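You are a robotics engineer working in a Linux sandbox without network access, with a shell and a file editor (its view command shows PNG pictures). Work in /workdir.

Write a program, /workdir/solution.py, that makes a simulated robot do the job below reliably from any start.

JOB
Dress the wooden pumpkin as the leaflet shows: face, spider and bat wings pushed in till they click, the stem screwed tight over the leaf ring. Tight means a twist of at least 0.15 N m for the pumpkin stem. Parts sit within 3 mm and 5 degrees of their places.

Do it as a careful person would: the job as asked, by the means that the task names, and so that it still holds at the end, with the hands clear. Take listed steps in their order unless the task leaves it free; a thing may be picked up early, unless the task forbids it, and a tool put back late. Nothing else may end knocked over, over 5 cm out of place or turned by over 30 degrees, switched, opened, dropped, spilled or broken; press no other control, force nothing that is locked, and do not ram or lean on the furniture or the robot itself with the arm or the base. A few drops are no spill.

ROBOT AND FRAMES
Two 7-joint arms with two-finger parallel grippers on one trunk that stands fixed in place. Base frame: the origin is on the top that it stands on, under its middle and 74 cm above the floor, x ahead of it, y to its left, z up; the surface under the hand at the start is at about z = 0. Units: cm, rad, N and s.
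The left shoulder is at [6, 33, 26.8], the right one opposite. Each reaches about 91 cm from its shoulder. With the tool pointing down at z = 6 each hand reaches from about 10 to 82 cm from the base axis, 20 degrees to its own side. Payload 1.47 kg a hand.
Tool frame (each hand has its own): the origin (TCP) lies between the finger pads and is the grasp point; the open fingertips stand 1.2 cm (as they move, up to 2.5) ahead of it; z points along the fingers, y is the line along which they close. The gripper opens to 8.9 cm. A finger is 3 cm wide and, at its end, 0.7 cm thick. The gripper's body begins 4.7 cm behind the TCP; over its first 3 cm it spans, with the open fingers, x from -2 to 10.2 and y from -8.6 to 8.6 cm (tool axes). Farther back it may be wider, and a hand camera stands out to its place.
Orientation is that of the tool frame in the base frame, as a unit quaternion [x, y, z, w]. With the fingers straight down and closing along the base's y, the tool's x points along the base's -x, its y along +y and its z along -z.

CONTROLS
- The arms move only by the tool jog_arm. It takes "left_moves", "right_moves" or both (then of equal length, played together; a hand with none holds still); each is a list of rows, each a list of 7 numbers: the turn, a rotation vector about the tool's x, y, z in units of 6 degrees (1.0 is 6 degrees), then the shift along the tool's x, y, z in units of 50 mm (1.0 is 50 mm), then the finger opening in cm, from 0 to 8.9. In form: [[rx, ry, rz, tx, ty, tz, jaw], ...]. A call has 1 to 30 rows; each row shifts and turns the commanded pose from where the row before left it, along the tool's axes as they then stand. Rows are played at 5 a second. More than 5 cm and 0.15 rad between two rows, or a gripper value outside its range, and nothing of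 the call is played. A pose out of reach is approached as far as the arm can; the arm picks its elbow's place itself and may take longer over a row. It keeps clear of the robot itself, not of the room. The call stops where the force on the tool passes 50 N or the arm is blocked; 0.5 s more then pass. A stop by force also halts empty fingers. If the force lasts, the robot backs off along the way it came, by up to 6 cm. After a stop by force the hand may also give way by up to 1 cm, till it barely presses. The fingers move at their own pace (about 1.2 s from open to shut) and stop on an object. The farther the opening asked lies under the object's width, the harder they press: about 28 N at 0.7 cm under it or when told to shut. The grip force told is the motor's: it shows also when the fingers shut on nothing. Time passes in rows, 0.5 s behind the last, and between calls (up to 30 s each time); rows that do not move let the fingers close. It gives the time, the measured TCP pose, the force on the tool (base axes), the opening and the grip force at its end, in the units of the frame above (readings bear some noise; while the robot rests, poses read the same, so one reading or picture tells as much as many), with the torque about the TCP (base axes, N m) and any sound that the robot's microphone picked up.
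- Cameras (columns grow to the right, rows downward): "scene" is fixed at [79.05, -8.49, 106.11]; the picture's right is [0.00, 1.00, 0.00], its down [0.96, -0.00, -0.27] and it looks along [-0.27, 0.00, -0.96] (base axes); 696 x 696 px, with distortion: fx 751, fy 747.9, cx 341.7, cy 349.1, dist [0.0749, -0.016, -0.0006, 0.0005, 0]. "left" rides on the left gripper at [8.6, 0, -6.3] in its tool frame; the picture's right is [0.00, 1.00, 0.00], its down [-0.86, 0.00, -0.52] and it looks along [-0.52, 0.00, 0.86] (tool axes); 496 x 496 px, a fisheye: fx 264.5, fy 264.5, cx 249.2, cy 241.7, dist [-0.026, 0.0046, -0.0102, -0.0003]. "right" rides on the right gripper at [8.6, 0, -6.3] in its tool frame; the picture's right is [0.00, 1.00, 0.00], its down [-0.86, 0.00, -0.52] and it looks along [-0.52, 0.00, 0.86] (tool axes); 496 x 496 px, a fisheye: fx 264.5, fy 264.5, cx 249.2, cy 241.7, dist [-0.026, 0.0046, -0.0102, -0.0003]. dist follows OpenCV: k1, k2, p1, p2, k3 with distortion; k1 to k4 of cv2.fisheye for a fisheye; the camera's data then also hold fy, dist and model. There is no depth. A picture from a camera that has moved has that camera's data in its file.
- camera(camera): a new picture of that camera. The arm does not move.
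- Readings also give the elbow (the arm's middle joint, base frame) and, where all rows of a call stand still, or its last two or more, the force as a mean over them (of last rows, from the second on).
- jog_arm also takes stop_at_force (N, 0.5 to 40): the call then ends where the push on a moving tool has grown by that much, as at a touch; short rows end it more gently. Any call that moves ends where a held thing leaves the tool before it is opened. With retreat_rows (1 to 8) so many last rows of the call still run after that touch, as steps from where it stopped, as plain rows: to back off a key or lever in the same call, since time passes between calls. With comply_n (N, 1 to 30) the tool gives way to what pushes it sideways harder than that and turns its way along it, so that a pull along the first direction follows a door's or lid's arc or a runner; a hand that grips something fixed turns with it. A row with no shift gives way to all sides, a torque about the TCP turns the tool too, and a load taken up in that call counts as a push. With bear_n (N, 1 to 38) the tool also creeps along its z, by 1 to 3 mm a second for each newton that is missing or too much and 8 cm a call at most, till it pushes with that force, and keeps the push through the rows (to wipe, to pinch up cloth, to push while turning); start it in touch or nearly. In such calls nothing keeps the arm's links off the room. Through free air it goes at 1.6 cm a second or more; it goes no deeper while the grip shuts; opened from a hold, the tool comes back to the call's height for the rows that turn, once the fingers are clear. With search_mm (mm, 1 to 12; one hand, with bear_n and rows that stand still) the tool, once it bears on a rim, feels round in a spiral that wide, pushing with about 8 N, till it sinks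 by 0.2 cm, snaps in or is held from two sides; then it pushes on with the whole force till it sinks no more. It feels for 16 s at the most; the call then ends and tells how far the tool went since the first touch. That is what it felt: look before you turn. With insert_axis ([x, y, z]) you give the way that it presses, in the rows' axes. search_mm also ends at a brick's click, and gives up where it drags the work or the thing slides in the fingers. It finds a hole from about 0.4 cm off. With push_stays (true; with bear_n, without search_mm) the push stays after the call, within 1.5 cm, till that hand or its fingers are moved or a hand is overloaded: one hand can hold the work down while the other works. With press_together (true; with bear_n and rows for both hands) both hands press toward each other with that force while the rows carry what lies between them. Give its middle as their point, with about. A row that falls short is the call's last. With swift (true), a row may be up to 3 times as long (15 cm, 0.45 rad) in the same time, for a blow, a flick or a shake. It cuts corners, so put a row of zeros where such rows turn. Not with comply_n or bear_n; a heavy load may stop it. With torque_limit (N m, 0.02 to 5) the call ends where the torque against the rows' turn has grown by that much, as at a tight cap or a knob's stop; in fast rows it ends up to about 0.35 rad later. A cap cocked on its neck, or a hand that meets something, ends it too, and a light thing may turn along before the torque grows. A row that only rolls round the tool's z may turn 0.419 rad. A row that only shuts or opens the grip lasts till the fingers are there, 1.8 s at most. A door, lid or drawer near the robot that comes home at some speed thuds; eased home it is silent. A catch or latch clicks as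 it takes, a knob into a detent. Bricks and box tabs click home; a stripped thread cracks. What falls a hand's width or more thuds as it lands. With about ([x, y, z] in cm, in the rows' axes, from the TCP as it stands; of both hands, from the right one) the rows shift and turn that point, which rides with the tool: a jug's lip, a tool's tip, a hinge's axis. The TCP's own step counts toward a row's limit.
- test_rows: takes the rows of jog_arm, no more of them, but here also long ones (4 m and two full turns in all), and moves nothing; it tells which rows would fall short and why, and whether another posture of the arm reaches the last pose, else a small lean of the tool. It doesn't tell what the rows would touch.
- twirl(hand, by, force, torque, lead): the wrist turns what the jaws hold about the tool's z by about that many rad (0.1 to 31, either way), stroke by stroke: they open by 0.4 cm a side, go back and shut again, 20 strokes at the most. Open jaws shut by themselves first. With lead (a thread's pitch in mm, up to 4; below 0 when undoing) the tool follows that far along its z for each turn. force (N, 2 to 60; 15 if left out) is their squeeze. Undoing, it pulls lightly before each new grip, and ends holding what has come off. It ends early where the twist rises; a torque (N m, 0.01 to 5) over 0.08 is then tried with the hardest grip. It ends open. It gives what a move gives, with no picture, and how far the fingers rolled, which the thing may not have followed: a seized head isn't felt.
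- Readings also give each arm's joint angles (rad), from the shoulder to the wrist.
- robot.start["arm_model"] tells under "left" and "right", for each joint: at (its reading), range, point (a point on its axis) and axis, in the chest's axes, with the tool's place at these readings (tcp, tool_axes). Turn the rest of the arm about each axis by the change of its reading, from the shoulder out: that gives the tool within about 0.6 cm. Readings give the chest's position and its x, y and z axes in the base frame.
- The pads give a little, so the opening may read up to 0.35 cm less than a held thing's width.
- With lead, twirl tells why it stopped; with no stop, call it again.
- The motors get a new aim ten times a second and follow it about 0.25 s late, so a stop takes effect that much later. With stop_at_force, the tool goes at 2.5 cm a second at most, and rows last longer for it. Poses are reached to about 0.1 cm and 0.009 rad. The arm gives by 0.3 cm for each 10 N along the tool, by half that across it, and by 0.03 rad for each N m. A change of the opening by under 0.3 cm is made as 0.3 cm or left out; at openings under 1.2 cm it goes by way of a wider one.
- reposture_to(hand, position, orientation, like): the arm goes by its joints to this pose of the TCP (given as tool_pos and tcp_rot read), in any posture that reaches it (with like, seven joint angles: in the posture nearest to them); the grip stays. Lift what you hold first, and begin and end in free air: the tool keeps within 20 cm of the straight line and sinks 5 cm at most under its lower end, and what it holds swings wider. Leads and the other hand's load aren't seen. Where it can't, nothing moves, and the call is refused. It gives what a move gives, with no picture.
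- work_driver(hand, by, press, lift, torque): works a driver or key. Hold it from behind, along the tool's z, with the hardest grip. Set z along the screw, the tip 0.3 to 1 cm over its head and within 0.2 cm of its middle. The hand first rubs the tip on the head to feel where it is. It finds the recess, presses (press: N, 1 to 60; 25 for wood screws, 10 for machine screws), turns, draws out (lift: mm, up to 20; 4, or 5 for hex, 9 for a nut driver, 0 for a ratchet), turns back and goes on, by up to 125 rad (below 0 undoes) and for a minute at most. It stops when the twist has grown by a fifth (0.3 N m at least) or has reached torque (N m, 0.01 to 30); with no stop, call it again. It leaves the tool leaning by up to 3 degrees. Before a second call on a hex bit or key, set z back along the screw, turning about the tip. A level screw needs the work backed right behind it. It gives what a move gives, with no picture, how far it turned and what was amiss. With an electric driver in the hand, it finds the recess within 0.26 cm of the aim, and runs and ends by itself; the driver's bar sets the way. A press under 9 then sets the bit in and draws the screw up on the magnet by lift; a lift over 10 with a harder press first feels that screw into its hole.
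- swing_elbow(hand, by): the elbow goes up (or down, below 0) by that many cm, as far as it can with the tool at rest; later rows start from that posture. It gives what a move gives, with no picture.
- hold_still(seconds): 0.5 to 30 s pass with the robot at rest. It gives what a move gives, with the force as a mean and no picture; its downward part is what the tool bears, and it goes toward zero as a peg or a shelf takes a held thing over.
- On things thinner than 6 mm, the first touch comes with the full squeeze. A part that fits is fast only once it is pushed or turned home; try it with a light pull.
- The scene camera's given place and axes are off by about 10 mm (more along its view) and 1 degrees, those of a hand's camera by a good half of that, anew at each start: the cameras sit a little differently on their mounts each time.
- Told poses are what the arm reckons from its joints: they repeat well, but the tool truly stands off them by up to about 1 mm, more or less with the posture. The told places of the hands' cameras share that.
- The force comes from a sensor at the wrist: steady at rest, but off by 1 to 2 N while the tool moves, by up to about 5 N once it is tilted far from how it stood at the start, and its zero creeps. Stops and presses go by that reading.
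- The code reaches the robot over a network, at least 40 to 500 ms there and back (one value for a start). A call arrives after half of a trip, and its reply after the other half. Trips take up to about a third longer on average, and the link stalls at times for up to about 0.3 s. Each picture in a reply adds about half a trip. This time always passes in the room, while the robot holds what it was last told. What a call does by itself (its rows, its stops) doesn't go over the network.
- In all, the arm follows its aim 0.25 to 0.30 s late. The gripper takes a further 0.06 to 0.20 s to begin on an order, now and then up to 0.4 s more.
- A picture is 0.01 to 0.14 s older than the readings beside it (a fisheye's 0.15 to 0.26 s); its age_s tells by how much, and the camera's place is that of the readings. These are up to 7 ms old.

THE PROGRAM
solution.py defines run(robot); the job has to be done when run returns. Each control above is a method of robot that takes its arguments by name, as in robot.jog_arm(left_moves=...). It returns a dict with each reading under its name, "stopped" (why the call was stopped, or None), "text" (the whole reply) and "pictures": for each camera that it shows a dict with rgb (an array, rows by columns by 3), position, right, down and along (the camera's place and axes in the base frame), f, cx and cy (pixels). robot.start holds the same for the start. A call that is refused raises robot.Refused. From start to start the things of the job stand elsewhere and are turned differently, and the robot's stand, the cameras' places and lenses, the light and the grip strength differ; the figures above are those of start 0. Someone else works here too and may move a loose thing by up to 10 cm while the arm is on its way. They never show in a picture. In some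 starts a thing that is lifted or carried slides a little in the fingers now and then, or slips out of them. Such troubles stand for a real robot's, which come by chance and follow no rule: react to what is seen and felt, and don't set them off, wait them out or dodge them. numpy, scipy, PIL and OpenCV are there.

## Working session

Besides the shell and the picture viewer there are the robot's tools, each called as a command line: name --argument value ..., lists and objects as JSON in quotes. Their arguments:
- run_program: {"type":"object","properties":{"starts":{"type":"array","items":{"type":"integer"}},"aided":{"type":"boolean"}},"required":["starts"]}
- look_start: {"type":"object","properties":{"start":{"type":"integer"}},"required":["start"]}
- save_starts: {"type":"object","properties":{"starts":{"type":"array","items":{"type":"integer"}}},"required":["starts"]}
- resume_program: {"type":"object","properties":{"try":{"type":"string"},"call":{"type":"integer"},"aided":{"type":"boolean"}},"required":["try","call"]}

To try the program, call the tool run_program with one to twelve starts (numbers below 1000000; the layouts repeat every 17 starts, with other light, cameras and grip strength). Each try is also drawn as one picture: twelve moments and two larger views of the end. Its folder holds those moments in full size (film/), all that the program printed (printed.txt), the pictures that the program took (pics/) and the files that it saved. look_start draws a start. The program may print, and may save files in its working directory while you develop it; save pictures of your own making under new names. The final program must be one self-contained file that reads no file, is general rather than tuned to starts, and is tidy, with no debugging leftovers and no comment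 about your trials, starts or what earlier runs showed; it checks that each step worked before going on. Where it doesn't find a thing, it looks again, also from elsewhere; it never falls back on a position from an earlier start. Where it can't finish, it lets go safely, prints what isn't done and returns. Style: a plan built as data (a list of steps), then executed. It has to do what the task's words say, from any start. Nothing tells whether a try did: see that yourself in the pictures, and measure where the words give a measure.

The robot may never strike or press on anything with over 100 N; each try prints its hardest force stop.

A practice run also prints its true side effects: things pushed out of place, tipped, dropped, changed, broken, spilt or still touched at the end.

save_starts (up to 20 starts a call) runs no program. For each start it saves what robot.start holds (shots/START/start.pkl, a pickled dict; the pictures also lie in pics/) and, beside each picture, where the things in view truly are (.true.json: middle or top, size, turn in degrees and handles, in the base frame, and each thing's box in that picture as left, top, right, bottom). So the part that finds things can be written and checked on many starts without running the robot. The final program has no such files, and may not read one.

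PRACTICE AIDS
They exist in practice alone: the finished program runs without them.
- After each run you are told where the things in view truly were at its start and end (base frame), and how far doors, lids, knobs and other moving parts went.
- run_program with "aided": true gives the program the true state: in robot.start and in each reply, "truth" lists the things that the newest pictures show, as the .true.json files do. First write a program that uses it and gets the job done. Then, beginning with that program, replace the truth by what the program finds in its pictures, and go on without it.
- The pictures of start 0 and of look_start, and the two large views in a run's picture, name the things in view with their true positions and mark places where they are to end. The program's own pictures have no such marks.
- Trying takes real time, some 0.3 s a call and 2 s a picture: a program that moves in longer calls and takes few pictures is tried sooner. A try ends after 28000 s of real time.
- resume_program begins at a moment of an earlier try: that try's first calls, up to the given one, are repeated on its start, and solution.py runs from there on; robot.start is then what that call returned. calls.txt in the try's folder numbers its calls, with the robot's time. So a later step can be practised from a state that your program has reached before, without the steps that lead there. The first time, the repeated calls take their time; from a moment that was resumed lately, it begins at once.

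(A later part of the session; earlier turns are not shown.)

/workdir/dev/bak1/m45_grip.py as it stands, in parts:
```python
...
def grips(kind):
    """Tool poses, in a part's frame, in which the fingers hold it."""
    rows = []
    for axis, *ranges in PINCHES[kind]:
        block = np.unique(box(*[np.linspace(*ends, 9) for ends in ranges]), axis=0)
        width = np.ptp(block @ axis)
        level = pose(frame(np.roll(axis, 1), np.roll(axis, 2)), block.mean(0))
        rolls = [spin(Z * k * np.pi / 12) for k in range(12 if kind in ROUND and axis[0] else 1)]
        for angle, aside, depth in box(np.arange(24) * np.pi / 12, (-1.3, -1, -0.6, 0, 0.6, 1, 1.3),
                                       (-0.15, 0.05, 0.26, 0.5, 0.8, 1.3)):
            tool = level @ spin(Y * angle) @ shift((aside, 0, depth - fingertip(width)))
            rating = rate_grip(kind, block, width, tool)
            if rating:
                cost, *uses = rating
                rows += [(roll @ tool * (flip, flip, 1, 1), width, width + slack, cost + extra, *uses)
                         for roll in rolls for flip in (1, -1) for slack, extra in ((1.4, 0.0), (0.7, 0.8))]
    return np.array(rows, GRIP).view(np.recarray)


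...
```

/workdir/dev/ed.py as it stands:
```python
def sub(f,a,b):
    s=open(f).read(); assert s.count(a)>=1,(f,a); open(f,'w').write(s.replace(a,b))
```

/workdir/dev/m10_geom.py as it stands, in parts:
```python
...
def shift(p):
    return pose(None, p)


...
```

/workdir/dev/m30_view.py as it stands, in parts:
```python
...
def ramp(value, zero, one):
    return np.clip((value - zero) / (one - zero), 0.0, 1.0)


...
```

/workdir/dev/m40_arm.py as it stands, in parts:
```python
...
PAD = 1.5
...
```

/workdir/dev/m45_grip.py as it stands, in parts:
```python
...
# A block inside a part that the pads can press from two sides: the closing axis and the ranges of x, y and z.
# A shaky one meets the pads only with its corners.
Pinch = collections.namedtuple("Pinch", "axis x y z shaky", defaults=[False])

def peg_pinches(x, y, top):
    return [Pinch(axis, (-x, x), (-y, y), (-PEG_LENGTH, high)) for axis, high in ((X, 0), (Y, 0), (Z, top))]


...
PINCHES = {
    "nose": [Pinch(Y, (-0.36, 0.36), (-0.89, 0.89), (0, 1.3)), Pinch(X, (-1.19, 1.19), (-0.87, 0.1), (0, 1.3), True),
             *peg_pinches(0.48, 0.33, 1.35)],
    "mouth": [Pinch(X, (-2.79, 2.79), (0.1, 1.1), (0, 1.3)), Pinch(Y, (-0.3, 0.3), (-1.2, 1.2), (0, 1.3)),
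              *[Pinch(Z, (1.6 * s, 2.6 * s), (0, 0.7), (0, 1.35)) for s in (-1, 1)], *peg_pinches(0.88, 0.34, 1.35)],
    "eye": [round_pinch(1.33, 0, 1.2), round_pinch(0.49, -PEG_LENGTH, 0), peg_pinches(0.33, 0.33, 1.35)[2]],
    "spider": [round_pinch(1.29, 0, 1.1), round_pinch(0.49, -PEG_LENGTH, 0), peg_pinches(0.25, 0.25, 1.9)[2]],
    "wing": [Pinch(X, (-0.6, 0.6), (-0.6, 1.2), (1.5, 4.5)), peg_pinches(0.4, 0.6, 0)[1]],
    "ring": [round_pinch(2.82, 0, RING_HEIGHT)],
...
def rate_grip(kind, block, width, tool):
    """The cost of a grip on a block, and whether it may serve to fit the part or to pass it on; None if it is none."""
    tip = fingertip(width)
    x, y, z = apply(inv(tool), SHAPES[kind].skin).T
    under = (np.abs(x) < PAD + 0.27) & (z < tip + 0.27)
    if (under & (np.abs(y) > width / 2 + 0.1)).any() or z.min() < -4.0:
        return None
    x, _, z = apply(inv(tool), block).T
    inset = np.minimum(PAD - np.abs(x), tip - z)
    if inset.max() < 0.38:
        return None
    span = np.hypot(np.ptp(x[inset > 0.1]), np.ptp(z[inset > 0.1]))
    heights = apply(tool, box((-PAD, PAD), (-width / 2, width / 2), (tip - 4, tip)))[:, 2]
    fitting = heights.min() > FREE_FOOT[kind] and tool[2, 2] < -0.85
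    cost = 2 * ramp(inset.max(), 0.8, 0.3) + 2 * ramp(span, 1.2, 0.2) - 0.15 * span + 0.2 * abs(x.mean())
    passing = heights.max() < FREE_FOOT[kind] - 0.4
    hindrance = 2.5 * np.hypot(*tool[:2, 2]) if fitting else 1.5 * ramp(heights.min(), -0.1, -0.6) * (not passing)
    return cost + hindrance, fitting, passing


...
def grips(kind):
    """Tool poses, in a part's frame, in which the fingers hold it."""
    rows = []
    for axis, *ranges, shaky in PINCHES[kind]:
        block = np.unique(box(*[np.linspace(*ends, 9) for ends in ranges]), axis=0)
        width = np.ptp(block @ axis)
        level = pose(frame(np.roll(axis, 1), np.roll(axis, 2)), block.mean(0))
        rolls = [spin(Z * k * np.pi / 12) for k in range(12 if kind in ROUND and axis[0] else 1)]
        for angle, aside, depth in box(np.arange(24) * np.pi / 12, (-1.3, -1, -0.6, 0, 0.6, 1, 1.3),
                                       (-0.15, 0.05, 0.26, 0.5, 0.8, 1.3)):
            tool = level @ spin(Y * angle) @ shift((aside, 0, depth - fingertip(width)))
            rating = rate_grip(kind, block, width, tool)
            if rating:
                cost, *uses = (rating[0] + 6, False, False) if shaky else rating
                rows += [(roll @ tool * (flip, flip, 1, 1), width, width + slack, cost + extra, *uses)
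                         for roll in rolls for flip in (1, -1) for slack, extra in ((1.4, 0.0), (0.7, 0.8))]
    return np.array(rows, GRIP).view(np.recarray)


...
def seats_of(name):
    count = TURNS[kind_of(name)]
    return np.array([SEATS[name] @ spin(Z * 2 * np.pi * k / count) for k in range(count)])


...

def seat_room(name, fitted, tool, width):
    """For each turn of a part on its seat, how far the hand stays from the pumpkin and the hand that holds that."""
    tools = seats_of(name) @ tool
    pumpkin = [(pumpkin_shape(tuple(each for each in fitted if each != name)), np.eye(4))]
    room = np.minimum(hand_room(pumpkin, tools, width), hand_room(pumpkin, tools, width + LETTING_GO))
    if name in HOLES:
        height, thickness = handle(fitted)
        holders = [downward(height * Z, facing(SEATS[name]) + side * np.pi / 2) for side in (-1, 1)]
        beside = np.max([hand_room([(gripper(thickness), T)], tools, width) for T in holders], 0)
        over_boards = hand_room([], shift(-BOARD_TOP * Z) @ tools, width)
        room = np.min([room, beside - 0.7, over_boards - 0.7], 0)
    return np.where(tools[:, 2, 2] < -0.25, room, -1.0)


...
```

```bash
cd /workdir/dev; cat m70*.py
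```

```text
# ---------------------------------------------------------------- getting a part into a hand


class Carrier(Scout):
    """Picks parts up and changes its grip until they can be fitted."""

    def grasp(self, hand, width):
        """Shut the fingers; tells whether they met something of about the expected width."""
        dbg('grasp', hand, width, self.set_jaw(hand, 0.0))  #D
        return abs(self.set_jaw(hand, 0.0) - width) < 0.25 + 0.04 * width

    def can_fit(self, name, tool, width):
        return seat_room(name, self.fitted, tool, width).max() > 0.15

    def fitting_grips(self, name):
        options = grips(kind_of(name))
        options = cheapest(options[options.fitting], 24)
        return options[[self.can_fit(name, each.tool, each.width) for each in options]]

    def ways_to_pick(self, part, name):
        """The grips that have room where a part lies, with costs that count in what has to follow them."""
        options, solids = grips(part.kind), self.solids(part)
        tools = part.pose @ options.tool
        options = options[(tools[:, 2, 2] < -0.42) & (np.abs(tools[:, 2, 1]) < 0.3)]
        options = options[hand_room(solids, part.pose @ options.tool, options.width) > 0.15]
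        tools = part.pose @ options.tool
        room = hand_room(solids, shift(0.5 * Z) @ tools, options.opening)
        options.cost += 4 * ramp(room, 0.65, 0.1) ** 2 + 1.5 * (1 + tools[:, 2, 2]) + 2 * np.abs(tools[:, 2, 1])
        options, finals = options[room > 0.12], self.fitting_grips(name)
        direct, passing, rest = (cheapest(options[some], 40) for some in (options.fitting, options.passing, ...))
        direct = direct[[self.can_fit(name, each.tool, each.width) for each in direct]]
        passing = passing[[len(takeovers(finals, each.tool, each.width)) > 0 for each in passing]]
        passing.cost += 1.5 + finals.cost.min()
        rest.cost += 7.0 + finals.cost.min()
        dbg('ways', part.kind, *['%d %.1f' % (len(a), a.cost.min(initial=99)) for a in (direct, passing, rest)])  #D
        return np.concatenate([direct, passing, rest]).view(np.recarray)

    def drag_out(self, part):
        """Draw a hemmed-in part into the open, with the shut fingers resting lightly on it."""
        solids, skin = self.solids(part), apply(part.pose, part.shape.skin)
        top = skin[skin[:, 2] > skin[:, 2].max() - 0.1].mean(0)
        ways = np.array([heading(k * np.pi / 8) for k in range(16)])
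        track = top + ways[:, None] * np.arange(1, 8)[:, None]
        space = np.min([each.distance(apply(inv(T), track - 0.8 * Z)) for each, T in solids], 0)
        pull = shift(4 * ways[(np.minimum(space, 5) - 2 * np.maximum(track[..., 0] - 60, 0)).sum(1).argmax()])
        tools = np.array([downward(top, yaw) @ spin(Y * lean) @ shift(-fingertip(0) * Z)
                          for yaw in np.arange(16) * np.pi / 8 for lean in (0, -0.25, 0.25)])
        paths = np.stack([shift(4 * Z) @ tools, tools, pull @ tools], 1)
        room = np.min([hand_room(solids, paths[:, k], 0.0) for k in range(3)], 0)
        hand = HANDS[int(top[1] < 0)]
        self.set_jaw(hand, 0.0)
        tool = tools[self.go(hand, paths, 20 * tools[:, 2, 2] - 3 * np.minimum(room, 0.6))]
        self.glide(hand, shift(Z) @ tool)
        down, along = -tool[2, :3], pull[:3, 3] @ tool[:3, :3]
        self.jog(hand, shift(1.4 * down), pace=0.1, stop_at_force=2)
        self.jog(hand, shift(along), pace=0.25, bear_n=2)
        self.jog(hand, shift(-4 * down), pace=0.5)
        part.pose = pull @ part.pose
        dbg('dragged', pull[:3, 3], (self.picture(hand), true_of(part.kind, part.pose))[1])  #D

    def pick_up(self, part, name):
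        views = self.locate(part)
        options = self.ways_to_pick(part, name)
        tools, lift = part.pose @ options.tool, shift(2.5 * Z)
        paths = np.stack([tools @ shift(-6 * Z), tools @ shift(-3 * Z), tools, lift @ tools, lift @ tools @ shift(-3 * Z)], 1)
        free = np.min([hand_room(self.solids(part), paths[:, k], options.opening) for k in (0, 1, 3, 4)], 0) > 0.1
        if not free.any():
            self.drag_out(part)
            raise Setback(f"the fingers had no room round the {part.kind}")
        plans = [self.postures(hand, paths, options.cost + unless(free), self.parked(other(hand)))[0] for hand in HANDS]
        which, best = np.unravel_index(np.argmin(plans), np.shape(plans))
        hand, grip = HANDS[which], options[best]
        dbg('pick', hand, np.min(plans), grip.cost, 'fit', grip.fitting, 'pass', grip.passing, grip.width, grip.opening, grip.tool[:3, 2], 'lean %d' % np.degrees(np.arccos(-paths[best, 0, 2, 2] * .9999)), true_of(part.kind, part.pose))  #D
        self.park(other(hand))
        self.set_jaw(hand, grip.opening)
        self.go(hand, paths[[best]], plans[which][best])
        for back, care in ((2.5, {}), (0.0, {"stop_at_force": 8})):
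            self.follow(part, hand, views)
            self.glide(hand, part.pose @ grip.tool @ shift(-back * Z), pace=1.0, **care)
        if not self.grasp(hand, grip.width):
            raise Setback(f"the fingers missed the {part.kind}")
        part.carrier, part.pose, self.hints = hand, inv(grip.tool), []
        raised = lift @ self.tool(hand)
        self.glide(hand, raised, raised @ shift(-3 * Z), pace=0.8)

    def meeting(self, part, options):
        """Where the hands can best meet: the taker's grip, and the giver's and the taker's posture."""
        giver, taker = part.carrier, other(part.carrier)
        ways = [heading(side_of(giver) * np.radians(yaw)) * np.cos(pitch) - Z * np.sin(pitch)
                for yaw, pitch in ((90, 0), (90, 0.4), (90, 0.8), (55, 0.3), (55, 0.8))]
        takes = np.array([pose(frame(way, Z), place) @ spin(Z * k * np.pi / 4)
                          for place in box([47], (-14, 0, 14), (15, 21, 27)) for way in ways for k in range(8)])
        takes = np.stack([takes @ shift(-6 * Z), takes], 1)
        free = self.clearance(taker, takes).min(1) > 2.0
        costs, far = self.postures(taker, takes, unless(free) + 0.04 * takes[:, 1, 2, 3], self.parked(giver))
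        gives = (takes[:, None, 1] @ np.linalg.inv(part.pose @ options.tool)).reshape(-1, 4, 4)
        gives = np.stack([gives, gives @ shift(-5 * Z)], 1)
        costs = (costs[:, None] + options.cost).ravel()
        costs += unless((gives[:, 0, 2, 2] < 0.1) & (gives[:, 0, 1, 2] * side_of(giver) < 0.1) & (gives[:, 0, 0, 2] > -0.3))
        rows = np.isfinite(costs)
        costs[rows] += unless(self.clearance(giver, gives[rows]).min(1) > 2.0)
        costs, near = self.postures(giver, gives, costs, self.parked(taker))
        for i in np.argsort(costs)[:np.isfinite(costs).sum()]:
            take, option = divmod(i, len(options))
            if self.room(taker, far[take], self.bulk(taker), near[i])[0] > 1.0:
                dbg('meeting', costs[i], takes[take, 1, :3, 3], takes[take, 1, :3, 2], gives[i, 0, :3, 2])  #D
                return options[option], near[i], far[take]
        return None

    def hand_over(self, part, name):
        """Pass a part to the other hand, if that leads toward a grip that can fit it."""
        giver, taker = part.carrier, other(part.carrier)
        held, finals = (inv(part.pose), self.opening(giver)), self.fitting_grips(name)
        options = takeovers(finals, *held)
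        if not len(options):
            options = grips(part.kind)
            options = cheapest(takeovers(options[options.passing & (options.cost < 1.8)], *held), 40)
            options = options[[len(takeovers(finals, each.tool, each.width)) > 0 for each in options]]
        plan = self.meeting(part, options[:24]) if len(options) else None
        if plan is None:
            return False
        grip, *postures = plan
        self.park(taker)
        self.set_jaw(taker, grip.opening)
        for hand, posture in zip((giver, taker), postures):
            self.travel(hand, posture)
        for back, care in ((2.2, {}), (0.0, {"stop_at_force": 6})):
            if not self.check_load(part, [self.picture(giver), self.picture(taker)]):
                self.let_go(taker)
                return False
            self.glide(taker, self.place_of(part) @ grip.tool @ shift(-back * Z), pace=1.0, **care)
        if not self.grasp(taker, grip.width):
            raise Setback(f"the {taker} hand missed the {part.kind}")
        part.carrier, part.pose = taker, inv(grip.tool)
        self.let_go(giver)
        self.check_load(part, [self.picture(taker), self.picture(giver)])
        self.park(giver)
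        return True

    def put_down(self, part):
        """Lay a held part on a free place."""
        hand, shape = part.carrier, part.shape
        self.park(other(hand))
        places = box(np.arange(36, 57, 2), np.arange(-46, 47, 2), [0])
        beside = beside_boards(places, self.boards)
        inside = np.max([beside_boards(places + 4 * heading(k * np.pi / 4), self.boards) for k in range(8)], 0) < 0
        places = (places + BOARD_TOP * inside[:, None] * Z)[inside | (beside > 5)]
        others = self.solids(*self.all_of("board"))
        space = np.min([each.distance(apply(inv(T), places + 2 * Z)) for each, T in others], axis=0)
        places = places[np.argsort(0.05 * np.abs(places[:, 1] - 28 * side_of(hand)) - np.minimum(space, 9))[:6]]
        stances = [pose(frame(-down, (0.7, 0.5, 0.3)).T) for down in shape.rests]
        stances = [shift(-apply(T, shape.corners)[:, 2].min() * Z) @ T for T in stances]
        poses = np.array([upright(x, y, k * np.pi / 4, z) @ T for T in stances for x, y, z in places for k in range(8)])
        for drop in (0.1, 0.6, 1.5, 3.0):
            tools = shift(drop * Z) @ poses @ inv(part.pose)
            free = hand_room(self.solids(), tools, self.opening(hand) + LETTING_GO) > 0.15
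            if (free & (tools[:, 2, 2] < -0.45)).any():
                break
        standing = 1.5 * np.maximum(poses[:, 2, 2], 0) if part.kind in PEGGED else -3 * poses[:, 2, 2]
        heights = np.repeat([apply(T, shape.head)[2] for T in stances], len(poses) // len(stances))
        penalties = unless(free) + tools[:, 2, 2] + heights + standing
        best = self.go(hand, np.stack([shift(4 * Z) @ tools, tools], 1), penalties)
        self.jog(hand, inv(self.tool(hand)) @ tools[best], pace=0.4, stop_at_force=4)
        self.let_go(hand)

    def fetch(self, name):
        """Get the part for a seat into a hand, held so that it can be fitted."""
        kind = kind_of(name)
        if not self.all_of(kind) or not self.all_of("pumpkin"):
            self.survey()
        if not self.all_of(kind):
            raise Setback(f"no {kind} is to be seen")
        part = max(self.all_of(kind), key=lambda each: bool(each.carrier) + self.random.uniform(0, 0.5))
        for _ in range(5):
            if not part.carrier:
                self.pick_up(part, name)
            seen = self.check_load(part, [self.picture(part.carrier)])
            tool, width = shift(0.4 * Z) @ inv(part.pose), self.opening(part.carrier)
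            if seen and tool[2, 2] < -0.75 and self.can_fit(name, tool, width):
                return part
            if not seen or not self.hand_over(part, name):
                self.put_down(part)
        raise Setback(f"no good grip on the {kind} was had")
```

```bash
cd /workdir/dev; cat m80*.py m90*.py
```

```text
# ---------------------------------------------------------------- dressing the pumpkin

TIGHT, PITCH, FIRST_TURN = 0.25, 3.0, 4.0
NEARLY_HOME = 0.55
TWIRLING_HAND = Shape([(UNKNOWN, lathe(profile)) for profile in ([(3.0, 14.5), (7.5, 20.0), (7.5, 23)], [(11.8, 22.5), (11.8, 36)])])


class Dresser(Carrier):
    """Fits the parts; one hand brings a part while the other holds the pumpkin."""

    def record(self, name, part):
        self.things.remove(part)
        self.fitted += (name,)
        self.pumpkin.shape = pumpkin_shape(self.fitted)

    def sweep_room(self, angle, solids):
        """How far the things that stand out from the pumpkin stay from solids while it is turned."""
        corners = self.pumpkin.shape.corners
        corners = corners[(np.hypot(*corners[:, :2].T) > 9) | (corners[:, 2] > STUD_TOP - 0.1)]
        poses = [shift(0.5 * Z) @ self.pumpkin.pose @ spin(a * Z) for a in np.linspace(0, angle, 2 + int(abs(angle) * 12))]
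        return room_round([*self.solids(self.pumpkin), *solids], carry(poses, corners)).min()

    def hold_pumpkin(self, hand, angle, toward, solids=()):
        """Take the pumpkin from above and turn it, ending clear of the solids with the camera beside a heading."""
        height, width = handle(self.fitted)
        top, paths, penalties = self.pumpkin.pose[:3, 3] + height * Z, [], []
        swings = [(swing, self.sweep_room(swing, self.hand_solids(other(hand))))
                  for swing in (angle, angle - 2 * np.pi * np.sign(angle))]
        for (swing, free), beside in itertools.product(swings, np.radians(np.arange(60, 301, 20))):
            end = toward + beside
            tools = [downward(top, end - swing * share) for share in np.linspace(1, 0, 7)]
            room = hand_room(solids, np.array(tools[-1:]), width + LETTING_GO)[0]
            passing = hand_room(self.hand_solids(other(hand)), shift(Z) @ np.array(tools), width + 2)
            unscrewing = swing > 0 and "stem" in self.fitted
            paths.append([shift(6 * Z) @ tools[0], *tools])
            penalties.append(unless(min(room, passing.min()) > 0.4 and (free > 0.5 or not swing))
                             + 0.2 * abs(swing) + 2 * unscrewing + abs(np.cos(beside)) - room)
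        self.set_jaw(hand, width + 2)
        best = self.go(hand, paths, np.array(penalties))
        self.check_pumpkin([self.picture(each) for each in HANDS if each == hand or self.load(each)])
        self.glide(hand, pose(paths[best][0][:3, :3], (*self.pumpkin.pose[:2, 3], height)), stop_at_force=8)
        if not self.grasp(hand, width):
            self.lose(self.pumpkin, "was not between the fingers")
        if angle:
            swing = swings[best * len(swings) // len(paths)][0]
            before = self.tool(hand)
            self.jog(hand, shift(-Z), rest=2)
            self.jog(hand, *[spin(-swing / 3 * Z)] * 3)
            self.pumpkin.pose = self.pumpkin.pose @ spin(Z * (yaw_of(self.tool(hand)) - yaw_of(before)))
            self.jog(hand, shift((self.tool(hand)[2, 3] - before[2, 3] + 0.3) * Z), pace=0.4)
            if self.opening(hand) < 0.3:
                self.lose(self.pumpkin, "has slipped out")

    def stand_aside(self, hand):
        """Make room over the pumpkin; a hand that holds a part stays low."""
        if not self.load(hand):
            self.park(hand)
            return
        tools = np.array([downward((48, self.pumpkin.pose[1, 3] + 30 * side_of(hand), z), side_of(hand) * yaw)
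                          for z in (12, 16, 20) for yaw in np.arange(5) * np.pi / 4])
        self.go(hand, tools[:, None], unless(self.clearance(hand, tools) > 1.5) + 0.05 * tools[:, 2, 3])

    def stand_by(self, part, name, roll=0.0):
        """Bring a held part before where its seat will be; gives the seat and the turn that the pumpkin needs."""
        hand, pumpkin = part.carrier, self.pumpkin
        room = seat_room(name, self.fitted, shift(0.4 * Z) @ inv(part.pose), self.opening(hand))
        angles = wrap(side_of(hand) * np.radians((60, 75, 90, 105, 120)) - facing(pumpkin.pose @ SEATS[name]))
        angles = np.where(np.abs(angles) < 0.15, 0.0, angles) if name in HOLES else [0.0]
        choices = list(itertools.product(seats_of(name)[room > min(0.5, room.max() - 0.01)], angles, (9, 13, 17)))
        last = [shift(4 * Z)] + [spin(-a * Z) for a in np.linspace(0, roll, 1 + int(1.5 * roll))]
        paths = np.array([pumpkin.pose @ spin(angle * Z) @ seat @ [shift(far * Z), *last] @ inv(part.pose)
                          for seat, angle, far in choices])
        space = self.clearance(hand, paths, self.solids(pumpkin) + self.hand_solids(other(hand))).min(1)
        reach = np.hypot(*pumpkin.shape.corners[:, :2].T).max()
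        swept = Shape([(UNKNOWN, lathe([(reach, 6), (reach, 14)])), (UNKNOWN, lathe([(12, 19), (12, 27)]))])
        apart = self.clearance(hand, paths[:, 0], [(swept, pumpkin.pose)])
        penalties = [0.02 * far + 0.5 * bool(angle) + 2 * (name in HOLES and near < 0.5)
                     for (_, angle, far), near in zip(choices, apart)]
        return choices[self.go(hand, paths, penalties + unless(space > 0.8) - 0.4 * space)][:2]

    def both_views(self, hand):
        return [self.picture(hand), self.picture(other(hand)).showing(None, 0.15)]

    def line_up(self, part, seat, entry):
        """Bring a held part just in front of its seat, measuring both with both cameras on the way."""
        hand, views = part.carrier, []
        for out in (entry + 3.0, entry + 1.0, entry + 0.35):
            views += self.both_views(hand)
            before = part.pose
            if not self.check_load(part, views[-2:]):
                raise Setback(f"the {part.kind} does not sit in the fingers as it should")
            if gap(before, part.pose)[0] > 0.5 or before[:3, 2] @ part.pose[:3, 2] < 0.98:
                raise Setback(f"the {part.kind} has slid in the fingers")
            self.check_pumpkin(views, 0.15)
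            self.glide(hand, self.pumpkin.pose @ seat @ shift(out * Z) @ inv(part.pose), pace=1.0)

    def short_of(self, part, seat):
        """How far a held part still is from its seat."""
        return (inv(self.pumpkin.pose @ seat) @ self.place_of(part))[2, 3]

    def make_sure_in(self, part, seat):
        """Draw a held part out again unless it is nearly home."""
        if self.short_of(part, seat) > NEARLY_HOME and not self.clicked:
            self.jog(part.carrier, shift(6 * part.pose[:3, 2]), pace=0.5)
            raise Setback(f"the {part.kind} does not go in")

    def slide_on(self, part, seat):
        """Slide a lined-up part in until it meets resistance, feeling for the hole if it meets the rim."""
        hand, way, self.clicked = part.carrier, -part.pose[:3, 2], False
        self.jog(hand, shift((self.short_of(part, seat) + 0.1) * way), pace=0.15, stop_at_force=6)
        dbg('slide', self.short_of(part, seat), self.force(hand))  #D
        if self.short_of(part, seat) > NEARLY_HOME and not self.clicked:
            self.jog(hand, rest=10, bear_n=8, search_mm=4, insert_axis=way.tolist())
            dbg('searched', p6(inv(self.pumpkin.pose @ seat) @ self.place_of(part)), self.force(hand))  #D
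        self.make_sure_in(part, seat)

    def felt(self, hand, zero):
        """How the force on a tool has changed, in its own axes."""
        return (self.force(hand) - zero) @ self.tool(hand)[:3, :3]

    def ease(self, hand, zero):
        """Give way until the tool hardly presses."""
        for _ in range(6):
            if np.linalg.norm(self.felt(hand, zero)) > 2.5:
                self.jog(hand, shift(0.03 * self.felt(hand, zero)), rest=2)
        dbg('eased', self.felt(hand, zero))  #D

    def press(self, hand, way, zero, most, steps):
        """Push in small steps, giving way sideways, until something clicks or the force is reached; then ease off."""
        for _ in range(steps):
            felt = self.felt(hand, zero)
            push = -felt @ way
            dbg('press', push, felt)  #D
            if self.clicked or push > most:
                break
            self.jog(hand, shift(0.15 * way + 0.03 * (felt + push * way)), rest=2)
        self.ease(hand, zero)

    def tug(self, hand, way, zero):
        """Tells whether what a hand grips holds against a light pull."""
        for _ in range(8):
            self.jog(hand, shift(-0.12 * way), rest=2)
            dbg('pull', self.felt(hand, zero))  #D
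            if self.felt(hand, zero) @ way > 3.0:
                self.ease(hand, zero)
                return True
        return False

    def push_in(self, name):
        """Push a pegged part into its hole until it clicks."""
        part = self.fetch(name)
        hand, holder = part.carrier, other(part.carrier)
        self.park(holder)
        seat, angle = self.stand_by(part, name)
        goal = self.pumpkin.pose @ spin(angle * Z) @ seat
        self.hold_pumpkin(holder, angle, facing(goal), [(gripper(self.opening(hand) + LETTING_GO), goal @ inv(part.pose))])
        if not any(self.jog(holder, rest=30, bear_n=push, comply_n=2, push_stays=True) for push in (30, 22, 15)):
            raise Setback("the pumpkin cannot be held down")
        self.line_up(part, seat, PEG_LENGTH)
        way, zero = -part.pose[:3, 2], self.force(hand)
        self.slide_on(part, seat)
        self.press(hand, way, zero, 16, 10)
        back = part.shape.corners[:, 2].max() - FREE_FOOT[part.kind] + 1.5
        if not self.clicked:
            self.check_load(part, self.both_views(hand))
            self.make_sure_in(part, seat)
            self.press_home(part, seat, back, zero)
        self.let_go(hand, back + 2.0, -way)
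        self.record(name, part)
        dbg('in', name, self.clicked, (self.picture(hand), true_of(part.kind, self.pumpkin.pose @ seat))[1])  #D
        self.let_go(holder, 6.0)

    def press_home(self, part, seat, back, zero):
        """Let go of a stiff part and press on its head with the shut fingers; with no click, try it with a pull."""
        hand, grip, place = part.carrier, part.pose, self.pumpkin.pose @ seat
        held, width = self.tool(hand), self.opening(hand)
        self.let_go(hand, back, grip[:3, 2])
        clear, top = self.tool(hand), apply(place, (part.shape.corners[:, 2].max() + 0.6 + fingertip(0)) * Z)
        self.set_jaw(hand, 0.0)
        self.glide(hand, pose(frame(-place[:3, 2], held[:3, 0]), top), pace=0.5, rest=2)
        if not self.jog(hand, shift(1.6 * Z), pace=0.15, stop_at_force=5):
            self.press(hand, Z, zero, 40, 24)
        if self.clicked:
            return
        self.glide(hand, clear, pace=0.5)
        self.set_jaw(hand, width + LETTING_GO)
        self.jog(hand, inv(clear) @ held, pace=0.5, stop_at_force=6)
        if not self.grasp(hand, width):
            self.lose(part, "has fallen out of its hole")
        part.carrier, part.pose = hand, grip
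        if not self.tug(hand, -grip[:3, 2], zero):
            raise Setback(f"the {part.kind} has not clicked")

    def steady(self, hand):
        """Keep the pumpkin from turning by holding a part that is on it, with room left to turn the stem."""
        toward = side_of(hand) * np.pi / 2
        angles = {name: wrap(toward - facing(self.pumpkin.pose @ SEATS[name]))
                  for name in ("mouth", "left wing", "right wing") if name in self.fitted}
        name = min(angles, key=lambda each: abs(angles[each]))
        self.stand_aside(other(hand))
        if abs(angles[name]) > 0.45:
            self.hold_pumpkin(hand, angles[name], toward)
            self.let_go(hand, 6.0)
        options, views = self.fitting_grips(name), []
        tools = self.pumpkin.pose @ SEATS[name] @ options.tool
        paths = np.stack([tools @ shift(-7 * Z), tools], 1)
        room = hand_room([(TWIRLING_HAND, self.pumpkin.pose), *self.solids(self.pumpkin)], tools, options.opening)
        self.set_jaw(hand, options.opening[room > 0.8].max(initial=1.0))
        grip = options[self.go(hand, paths, 3 * options.cost - 2 * room + unless(room > 0.8))]
        dbg('steady', name, grip.tool[:3, 2], grip.tool[:3, 0], grip.cost, grip.width, room.max())  #D
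        self.set_jaw(hand, grip.opening)
        for back, care in ((2.2, {}), (0.0, {"stop_at_force": 6})):
            views.append(self.picture(hand))
            self.check_pumpkin(views)
            self.glide(hand, self.pumpkin.pose @ SEATS[name] @ grip.tool @ shift(-back * Z), pace=1.0, **care)
        if not self.grasp(hand, grip.width):
            raise Setback(f"the {hand} hand missed the {name}")

    def bring_over_stud(self, name, roll=0.0):
        """Fetch the ring or the stem and line it up over the stud; gives the part and its seat."""
        part = self.fetch(name)
        self.steady(other(part.carrier))
        seat = self.stand_by(part, name, roll)[0]
        self.line_up(part, seat, STUD_TOP - seat[2, 3])
        return part, seat

    def lay_on(self, name):
        """Lay the leaf ring over the stud."""
        part, seat = self.bring_over_stud(name)
        self.slide_on(part, seat)
        self.record(name, part)
        for hand in (part.carrier, other(part.carrier)):
            self.let_go(hand)

    def start_thread(self, name):
        """Set the stem on the stud and turn it until its thread holds against a light pull."""
        part, seat = self.bring_over_stud(name, FIRST_TURN)
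        hand, way, zero = part.carrier, -part.pose[:3, 2], self.force(part.carrier)
        self.jog(hand, shift(1.2 * way), pace=0.15, stop_at_force=4)
        dbg('touch', self.short_of(part, seat), self.force(hand) - zero)  #D
        self.jog(hand, rest=10, bear_n=6, search_mm=3, insert_axis=way.tolist())
        dbg('searched', p6(inv(self.pumpkin.pose @ seat) @ self.place_of(part)), self.force(hand) - zero)  #D
        self.jog(hand, *[spin(FIRST_TURN / 3 * way)] * 3, spin_pace=0.14, bear_n=5, about=part.pose[:3, 3].tolist())
        dbg('turned', self.short_of(part, seat), self.force(hand) - zero)  #D
        self.ease(hand, zero)
        if not self.tug(hand, way, zero):
            raise Setback("the stem's thread has not caught")
        self.record(name, part)
        self.let_go(hand, 3.0)

    def stem_stands_high(self, views):
        """Whether the stem is seen to stand well above the leaf ring."""
        place = self.pumpkin.pose @ SEATS["stem"]
        below = pumpkin_shape(tuple(name for name in self.fitted if name != "stem"))
        fit = max((fit_outline(SHAPES["stem"], shift(up * Z) @ place, views, (0.1, 0.1, 0.3, 0.01, 0.01, 0.01),
                               covers=[(below, self.pumpkin.pose)]) for up in (0, 0.7)), key=first)
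        dbg('stem seen', fit.support, fit.length, fit.pose[:3, 3] - place[:3, 3], true_of('stem'), true_of('ring'), true_of('wooden'))  #D
        return fit.support > 0.5 and fit.pose[2, 3] - place[2, 3] > 0.5

    def tighten(self, name):
        """Screw the stem down until it takes more than the twist that counts as tight."""
        if not self.all_of("pumpkin"):
            self.survey()
        hand = max(HANDS, key=self.jaw.get)
        if self.jaw[other(hand)]:
            self.steady(other(hand))
        height = SEATS[name][2, 3] + 2.0 + fingertip(2.5)
        paths = [[downward((*self.pumpkin.pose[:2, 3], height + up), yaw + roll)
                  for up, roll in ((4, 0), (0, 0), (0, 1), (0, 0), (0, -1))] for yaw in np.arange(8) * np.pi / 4]
        self.set_jaw(hand, 4.0)
        best = self.go(hand, paths)
        self.check_pumpkin(self.both_views(hand), 0.15)
        self.glide(hand, pose(paths[best][0][:3, :3], (*self.pumpkin.pose[:2, 3], height)), stop_at_force=8)
        for _ in range(5):
            if "torque asked" in self.twirl(hand, 2 * np.pi, TIGHT):
                break
        else:
            raise Setback("the stem does not get tight")
        self.let_go(hand, 4.0)
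        if self.stem_stands_high(self.both_views(other(hand))):
            self.glide(hand, self.tool(hand) @ shift(4.0 * Z), stop_at_force=8)
            self.twirl(hand, -2.0, 2 * TIGHT)
            raise Setback("the stem is stuck above the leaf ring")
        self.let_go(other(hand))

    def twirl(self, hand, angle, torque):
        """Turn the stem on its thread; tells why that ended early, if it did."""
        self.call("twirl", hand=hand, by=angle, force=15, torque=torque, lead=float(np.copysign(PITCH, angle)))
        self.jaw[hand] = self.opening(hand)
        return self.reading["stopped"] or ""

    def recover(self):
        """After a setback: let go of all but a part that is still held, and draw back."""
        with contextlib.suppress(Setback):
            self.call("hold_still", seconds=1.5)
        for hand in sorted(HANDS, key=lambda each: not self.load(each)):
            with contextlib.suppress(Setback):
                back = 5.0 * (self.room(hand, self.joints(hand), self.bulk(hand))[0] < 2.0)
                if self.load(hand) and (self.jaw[other(hand)] or gap(*map(self.tool, HANDS))[0] > 8):
                    self.jog(hand, shift(-back * Z), pace=1.0)
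                elif not self.load(hand):
                    self.let_go(hand, back)
        for hand in HANDS:
            with contextlib.suppress(Setback):
                if not self.load(hand):
                    self.park(hand)

    def empty_hands(self):
        for hand in HANDS:
            if self.load(hand):
                self.put_down(self.load(hand))

    def attempt(self, action, *arguments, tries=9):
        """Do something, beginning anew after each setback, now and then from scratch; tells whether it worked."""
        for done in range(tries):
            try:
                if done and done % 3 == 0:
                    self.empty_hands()
                    self.survey()
                action(self, *arguments)
                return True
            except (Setback, self.robot.Refused) as setback:
                print(f"Setback: {setback}.")
                dbg('SETBACK', setback, *[f.name for f in traceback.extract_tb(setback.__traceback__)])  #D
                self.recover()
        return False
# ---------------------------------------------------------------- the plan

Step = collections.namedtuple("Step", "action seat words")

PLAN = [
    Step(Dresser.push_in, "nose", "push the nose in"),
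    Step(Dresser.push_in, "mouth", "push the mouth in"),
    Step(Dresser.push_in, "left eye", "push the first eye in"),
    Step(Dresser.push_in, "right eye", "push the second eye in"),
    Step(Dresser.lay_on, "leaf ring", "lay the leaf ring over the stud"),
    Step(Dresser.start_thread, "stem", "set the stem on its thread"),
    Step(Dresser.tighten, "stem", "screw the stem tight"),
    Step(Dresser.push_in, "spider", "push the spider in"),
    Step(Dresser.push_in, "left wing", "push the first wing in"),
    Step(Dresser.push_in, "right wing", "push the second wing in"),
    Step(Dresser.tighten, "stem", "make sure that the stem is still tight after serving as a handle"),
]


def run(robot):
    dresser = Dresser(robot)
    left_to_do = list(PLAN)
    while left_to_do and dresser.attempt(left_to_do[0].action, left_to_do[0].seat):
        print(f"Done: {left_to_do.pop(0).words}.")
    dresser.attempt(Dresser.empty_hands, tries=3)
    for hand in HANDS:
        dresser.attempt(Dresser.park, hand, tries=3)
    for step in left_to_do:
        print(f"Not done: {step.words}.")
```

```bash
cd /workdir/dev; cat > ap1.py <<'EOF'
from ed import sub
f='m45_grip.py'
sub(f,'''# A shaky one meets the pads only with its corners.
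Pinch = collections.namedtuple("Pinch", "axis x y z shaky", defaults=[False])''','''Pinch = collections.namedtuple("Pinch", "axis x y z")''')
sub(f,'''    "nose": [Pinch(Y, (-0.36, 0.36), (-0.89, 0.89), (0, 1.3)), Pinch(X, (-1.19, 1.19), (-0.87, 0.1), (0, 1.3), True),
             *peg_pinches(0.48, 0.33, 1.35)],''','''    "nose": [Pinch(Y, (-0.36, 0.36), (-0.89, 0.89), (0, 1.3)), *peg_pinches(0.48, 0.33, 1.35)],''')
sub(f,'''    "wing": [Pinch(X, (-0.6, 0.6), (-0.6, 1.2), (1.5, 4.5)), peg_pinches(0.4, 0.6, 0)[1]],''',
'''    "wing": [Pinch(X, (-0.6, 0.6), (-0.6, 1.2), (1.5, 4.5)), Pinch(Y, (-0.57, 0.57), (-1.95, 2.8), (3.0, 3.6)),
             peg_pinches(0.38, 0.57, 0)[1]],''')
sub(f,'''    under = (np.abs(x) < PAD + 0.27) & (z < tip + 0.27)
    if (under & (np.abs(y) > width / 2 + 0.1)).any() or z.min() < -4.0:
        return None
''','''    beside = np.maximum(np.abs(x) - PAD, z - tip)[np.abs(y) > width / 2 + 0.1].min(initial=1.0)
    if beside < 0.27 or z.min() < -4.0:
        return None
''')
sub(f,'''    cost = 2 * ramp(inset.max(), 0.8, 0.3) + 2 * ramp(span, 1.2, 0.2) - 0.15 * span + 0.2 * abs(x.mean())
''','''    cost = 2 * ramp(inset.max(), 0.8, 0.3) + 2 * ramp(span, 1.2, 0.2) + 0.8 * ramp(beside, 0.55, 0.27)
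    cost += 0.2 * abs(x.mean()) - 0.15 * span
''')
sub(f,'for axis, *ranges, shaky in PINCHES[kind]:','for axis, *ranges in PINCHES[kind]:')
sub(f,'cost, *uses = (rating[0] + 6, False, False) if shaky else rating','cost, *uses = rating')
sub(f,'''def seat_room(name, fitted, tool, width):
    """For each turn of a part on its seat, how far the hand stays from the pumpkin and the hand that holds that."""
    tools = seats_of(name) @ tool
''','''def seat_room(name, fitted, tool, width, held=False):
    """For each turn of a part on its seat, how far the hand stays from the pumpkin and the hand that holds that.

    A grip that is already held is judged more mildly than one that is only planned.
    """
    tools = seats_of(name) @ shift(0.4 * held * Z) @ tool
''')
sub(f,'return np.where(tools[:, 2, 2] < -0.25, room, -1.0)','return np.where(tools[:, 2, 2] < (-0.1 if held else -0.25), room, -1.0)')
EOF
python ap1.py; cat fake2.py; cat t3.py; cat dev9.py devwrap.py e21.py
```

```text
"""planning dry run with perfect vision: python fake2.py START..."""
import os; os.environ["OMP_NUM_THREADS"]=os.environ["OPENBLAS_NUM_THREADS"]="1"
import sys,glob
for f in sorted(glob.glob('/workdir/dev/m[0-9]*.py'))+['/workdir/dev/devwrap.py','/workdir/dev/dev9.py']: exec(compile(open(f).read(),f,'exec'))
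src=open('/workdir/dev/fake.py').read(); import json; exec(src[src.index('class Fake'):src.index("if __name__")])
LAY=pickle.load(open('/workdir/dev/layouts.pkl','rb'))
def fit_outline(shape,guess,*a,**k): return Fit(.9,200,guess)
def spider_turn(T,*a): return .5,T
Dresser.tug=lambda *a: True
def true_of(*a): return ''
def survey(self):
    for h in HANDS: self.park(h)
    if self.all_of('unseen'): self.things=[Thing(k,pumpkin_shape(()) if k=='pumpkin' else SHAPES[k],T) for k,T in LAY[N]]
Scout.survey=survey
_loc=Scout.locate
def locate(self,part):
    global identify
    identify=lambda *a:[Sighting(1,part.kind,part.pose,.9)]
    return _loc(self,part)
Scout.locate=locate
_jog=Fake.jog_arm
def jog_arm(s,**k):
    w=dict(s.w); r=_jog(s,**k)
    for h in HANDS:
        if h+'_moves' in k and k[h+'_moves'][-1][6]==0: s.w[h]=w[h]
    r=s.rd(); r['text']='heard: snap' if k.get('stop_at_force')==6 and len(k.get('left_moves',k.get('right_moves')))>8 else ''
    if getattr(s,'pull',0):
        s.pull-=1
        for h in HANDS: r[h+'_contact_force']=-5*Z
    return r
Fake.jog_arm=jog_arm
Fake.twirl=lambda s,**k: dict(s.rd(),stopped='torque asked')
def grasp(self,h,w): self.jaw[h]=0.; ROBOT.r.w[h]=w; self.jog(h,rest=1); return True
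Carrier.grasp=grasp
if __name__=='__main__':
  for N in map(int,sys.argv[1:]):
    os.makedirs(f'/tmp/fk/{N}',exist_ok=True); os.chdir(f'/tmp/fk/{N}'); open('dbg.txt','w'); NSTEP=0
    _attempt.__kwdefaults__['tries']=3; _print('---',N); run(Fake(N%17))
    t=open('dbg.txt').read(); _print('unreachable',t.count('unreachable'),'picks',t.count('] pick'),'meet',t.count('] meeting'),flush=True)
"""a Dresser on the kinematic stand-in, from a saved state"""
import resource
src=open('/workdir/dev/fake2.py').read(); exec(src[:src.index("\nif __name__")])
def dbg(*a): _print(*[('%.2f'%x if isinstance(x,float) else x) for x in a])
def mem(): return resource.getrusage(resource.RUSAGE_SELF).ru_maxrss//1024
def dresser(run,call):
    global ROBOT
    S=pickle.load(open(f'/workdir/runs/{run}/states.pkl','rb')); s=S[max(k for k in S if k<=call)]
    ROBOT=Logged(Fake(int(run.split('start')[1])%17)); d=Dresser(ROBOT)
    d.fitted=s['fitted']; d.mount=s['mount']; d.things=[]
    for kind,T,c in [x for x in s['things'] if x[0]!='unseen']:
        t=Thing(kind,pumpkin_shape(d.fitted) if kind=='pumpkin' else SHAPES[kind],T); t.carrier=c; d.things.append(t)
    for h in HANDS: ROBOT.r.q[h]=d.parked(h)
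    d.call('hold_still'); return d
MID={'nose':(0,0,-.1),'mouth':(0,0,-.1),'eye':(0,0,-.1),'spider':(0,0,.15),'ring':(0,0,.45),'stem':(0,0,1.8),'wing':(0,.4,2.7)}
def true_of(name,T=None):
    ts=[t for t in ROBOT.truth or [] if t['name'].endswith(name) or t['name'].startswith(name)]
    if not ts: return ''
    if T is None: t=ts[0]; return 'TRUE %s %s %s'%(t['centre'],t['yaw'],t['tilt'])
    if name=='wooden': return 'ERR %s yaw %.1f/%d'%(apply(T,(0,.1,7.1))-ts[0]['centre'],np.degrees(yaw_of(T)),ts[0]['yaw'])
    c=apply(T,MID[name]); t=min(ts,key=lambda t:np.linalg.norm(c-t['centre']))
    return 'ERR %s tilt %d/%d yaw %d/%d'%(c-t['centre'],round(np.degrees(np.arccos(np.clip(T[2,2],-1,1)))),t['tilt'],round(np.degrees(yaw_of(T))),t['yaw'])
_run=run; _attempt=Dresser.attempt; _print=print
RESUME=None
def print(*a,**k):
    if not a[0].startswith('Done'): _print(*a,**k)
def state_of(d): return dict(things=[(t.kind,t.pose,t.carrier) for t in d.things],fitted=d.fitted,jaw=dict(d.jaw),mount=dict(d.mount),sightings={h:list(d.sightings[h]) for h in HANDS},arm_model=ROBOT.start['arm_model'])
STATES={}; NSTEP=0
def attempt(self,action,*a,**k):
    global NSTEP,RESUME
    if RESUME:
        s=RESUME; RESUME=None; self.fitted=s['fitted']; self.jaw=s['jaw']; self.mount=s['mount']; self.sightings=s['sightings']; self.things=[]
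        for kind,T,c in s['things']:
            t=Thing(kind,pumpkin_shape(self.fitted) if kind=='pumpkin' else SHAPES[kind],T); t.carrier=c; self.things.append(t)
    dbg('=====',NSTEP,action.__name__,*[x for x in a if isinstance(x,str)],'t %.0f'%self.reading['clock'],'real %.0f'%(time.time()-ROBOT.t0))
    STATES[ROBOT.n()]=dict(state_of(self),step=NSTEP); pickle.dump(STATES,open('states.pkl','wb')); NSTEP+=1
    return _attempt(self,action,*a,**k)
Dresser.attempt=attempt
def resume(folder,call):
    global RESUME,NSTEP,N0
    STATES.update({k:v for k,v in pickle.load(open(f'/workdir/runs/{folder}/states.pkl','rb')).items() if k<=call})
    RESUME=STATES[call]; NSTEP=RESUME['step']; N0=call; del PLAN[:NSTEP]
N0=0
def run(robot):
    global ROBOT
    ROBOT=robot=Logged(robot); robot.n0=N0
    if RESUME: robot.start['arm_model']=RESUME['arm_model']
    try: _run(robot)
    except Exception: dbg(traceback.format_exc()); _print(traceback.format_exc()[-700:])
    finally: robot.save()
import pickle, time, os, traceback
np.set_printoptions(precision=2,suppress=True,linewidth=170)
class Logged:
    def __init__(s,robot):
        s.r=robot; s.log=[]; s.start=dict(robot.start); s.Refused=robot.Refused; s.t0=time.time(); s.n0=0; s.truth=robot.start.get('truth')
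        if 'arm_model' not in s.start: s.start['arm_model']=pickle.load(open('/workdir/shots/0/start.pkl','rb'))['arm_model']
    def __getattr__(s,name):
        def f(**k):
            t=time.time()
            try: r=getattr(s.r,name)(**k)
            except s.Refused as e:
                dbg('REFUSED',name,e); s.log.append(('refused',k,{},0)); raise
            s.log.append((name,k,r,time.time()-t))
            if r.get('truth') and name=='camera': s.truth=r['truth']
            extra=[l for l in r['text'].split('\n') if l and not l.startswith(('left_','right_','chest','clock','taken','stops so')) and 'allow a turn' not in l]
            if extra: dbg('   <%s>'%name,' | '.join(extra).replace("; the commanded pose now lies on the row's line, as far along as the tool got",''))
            return r
        return f
    def n(s): return s.n0+sum(l[0]!='refused' for l in s.log)
    def save(s):
        pickle.dump([('start',{},s.start,0)]+s.log,open('log.pkl','wb'))
        print('real %.0f s, in calls %.0f s, pictures %d'%(time.time()-s.t0,sum(l[3] for l in s.log),sum(l[0]=='camera' for l in s.log)))
ROBOT=None
def dbg(*a):
    with open('dbg.txt','a') as f: print('[%d]'%(ROBOT.n() if ROBOT else 0),*[('%.2f'%x if isinstance(x,float) else x) for x in a],file=f)
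def p6(T): return np.r_[T[:3,3],np.degrees(turn_vector(T))]
_attempt.__kwdefaults__['tries']=5
```

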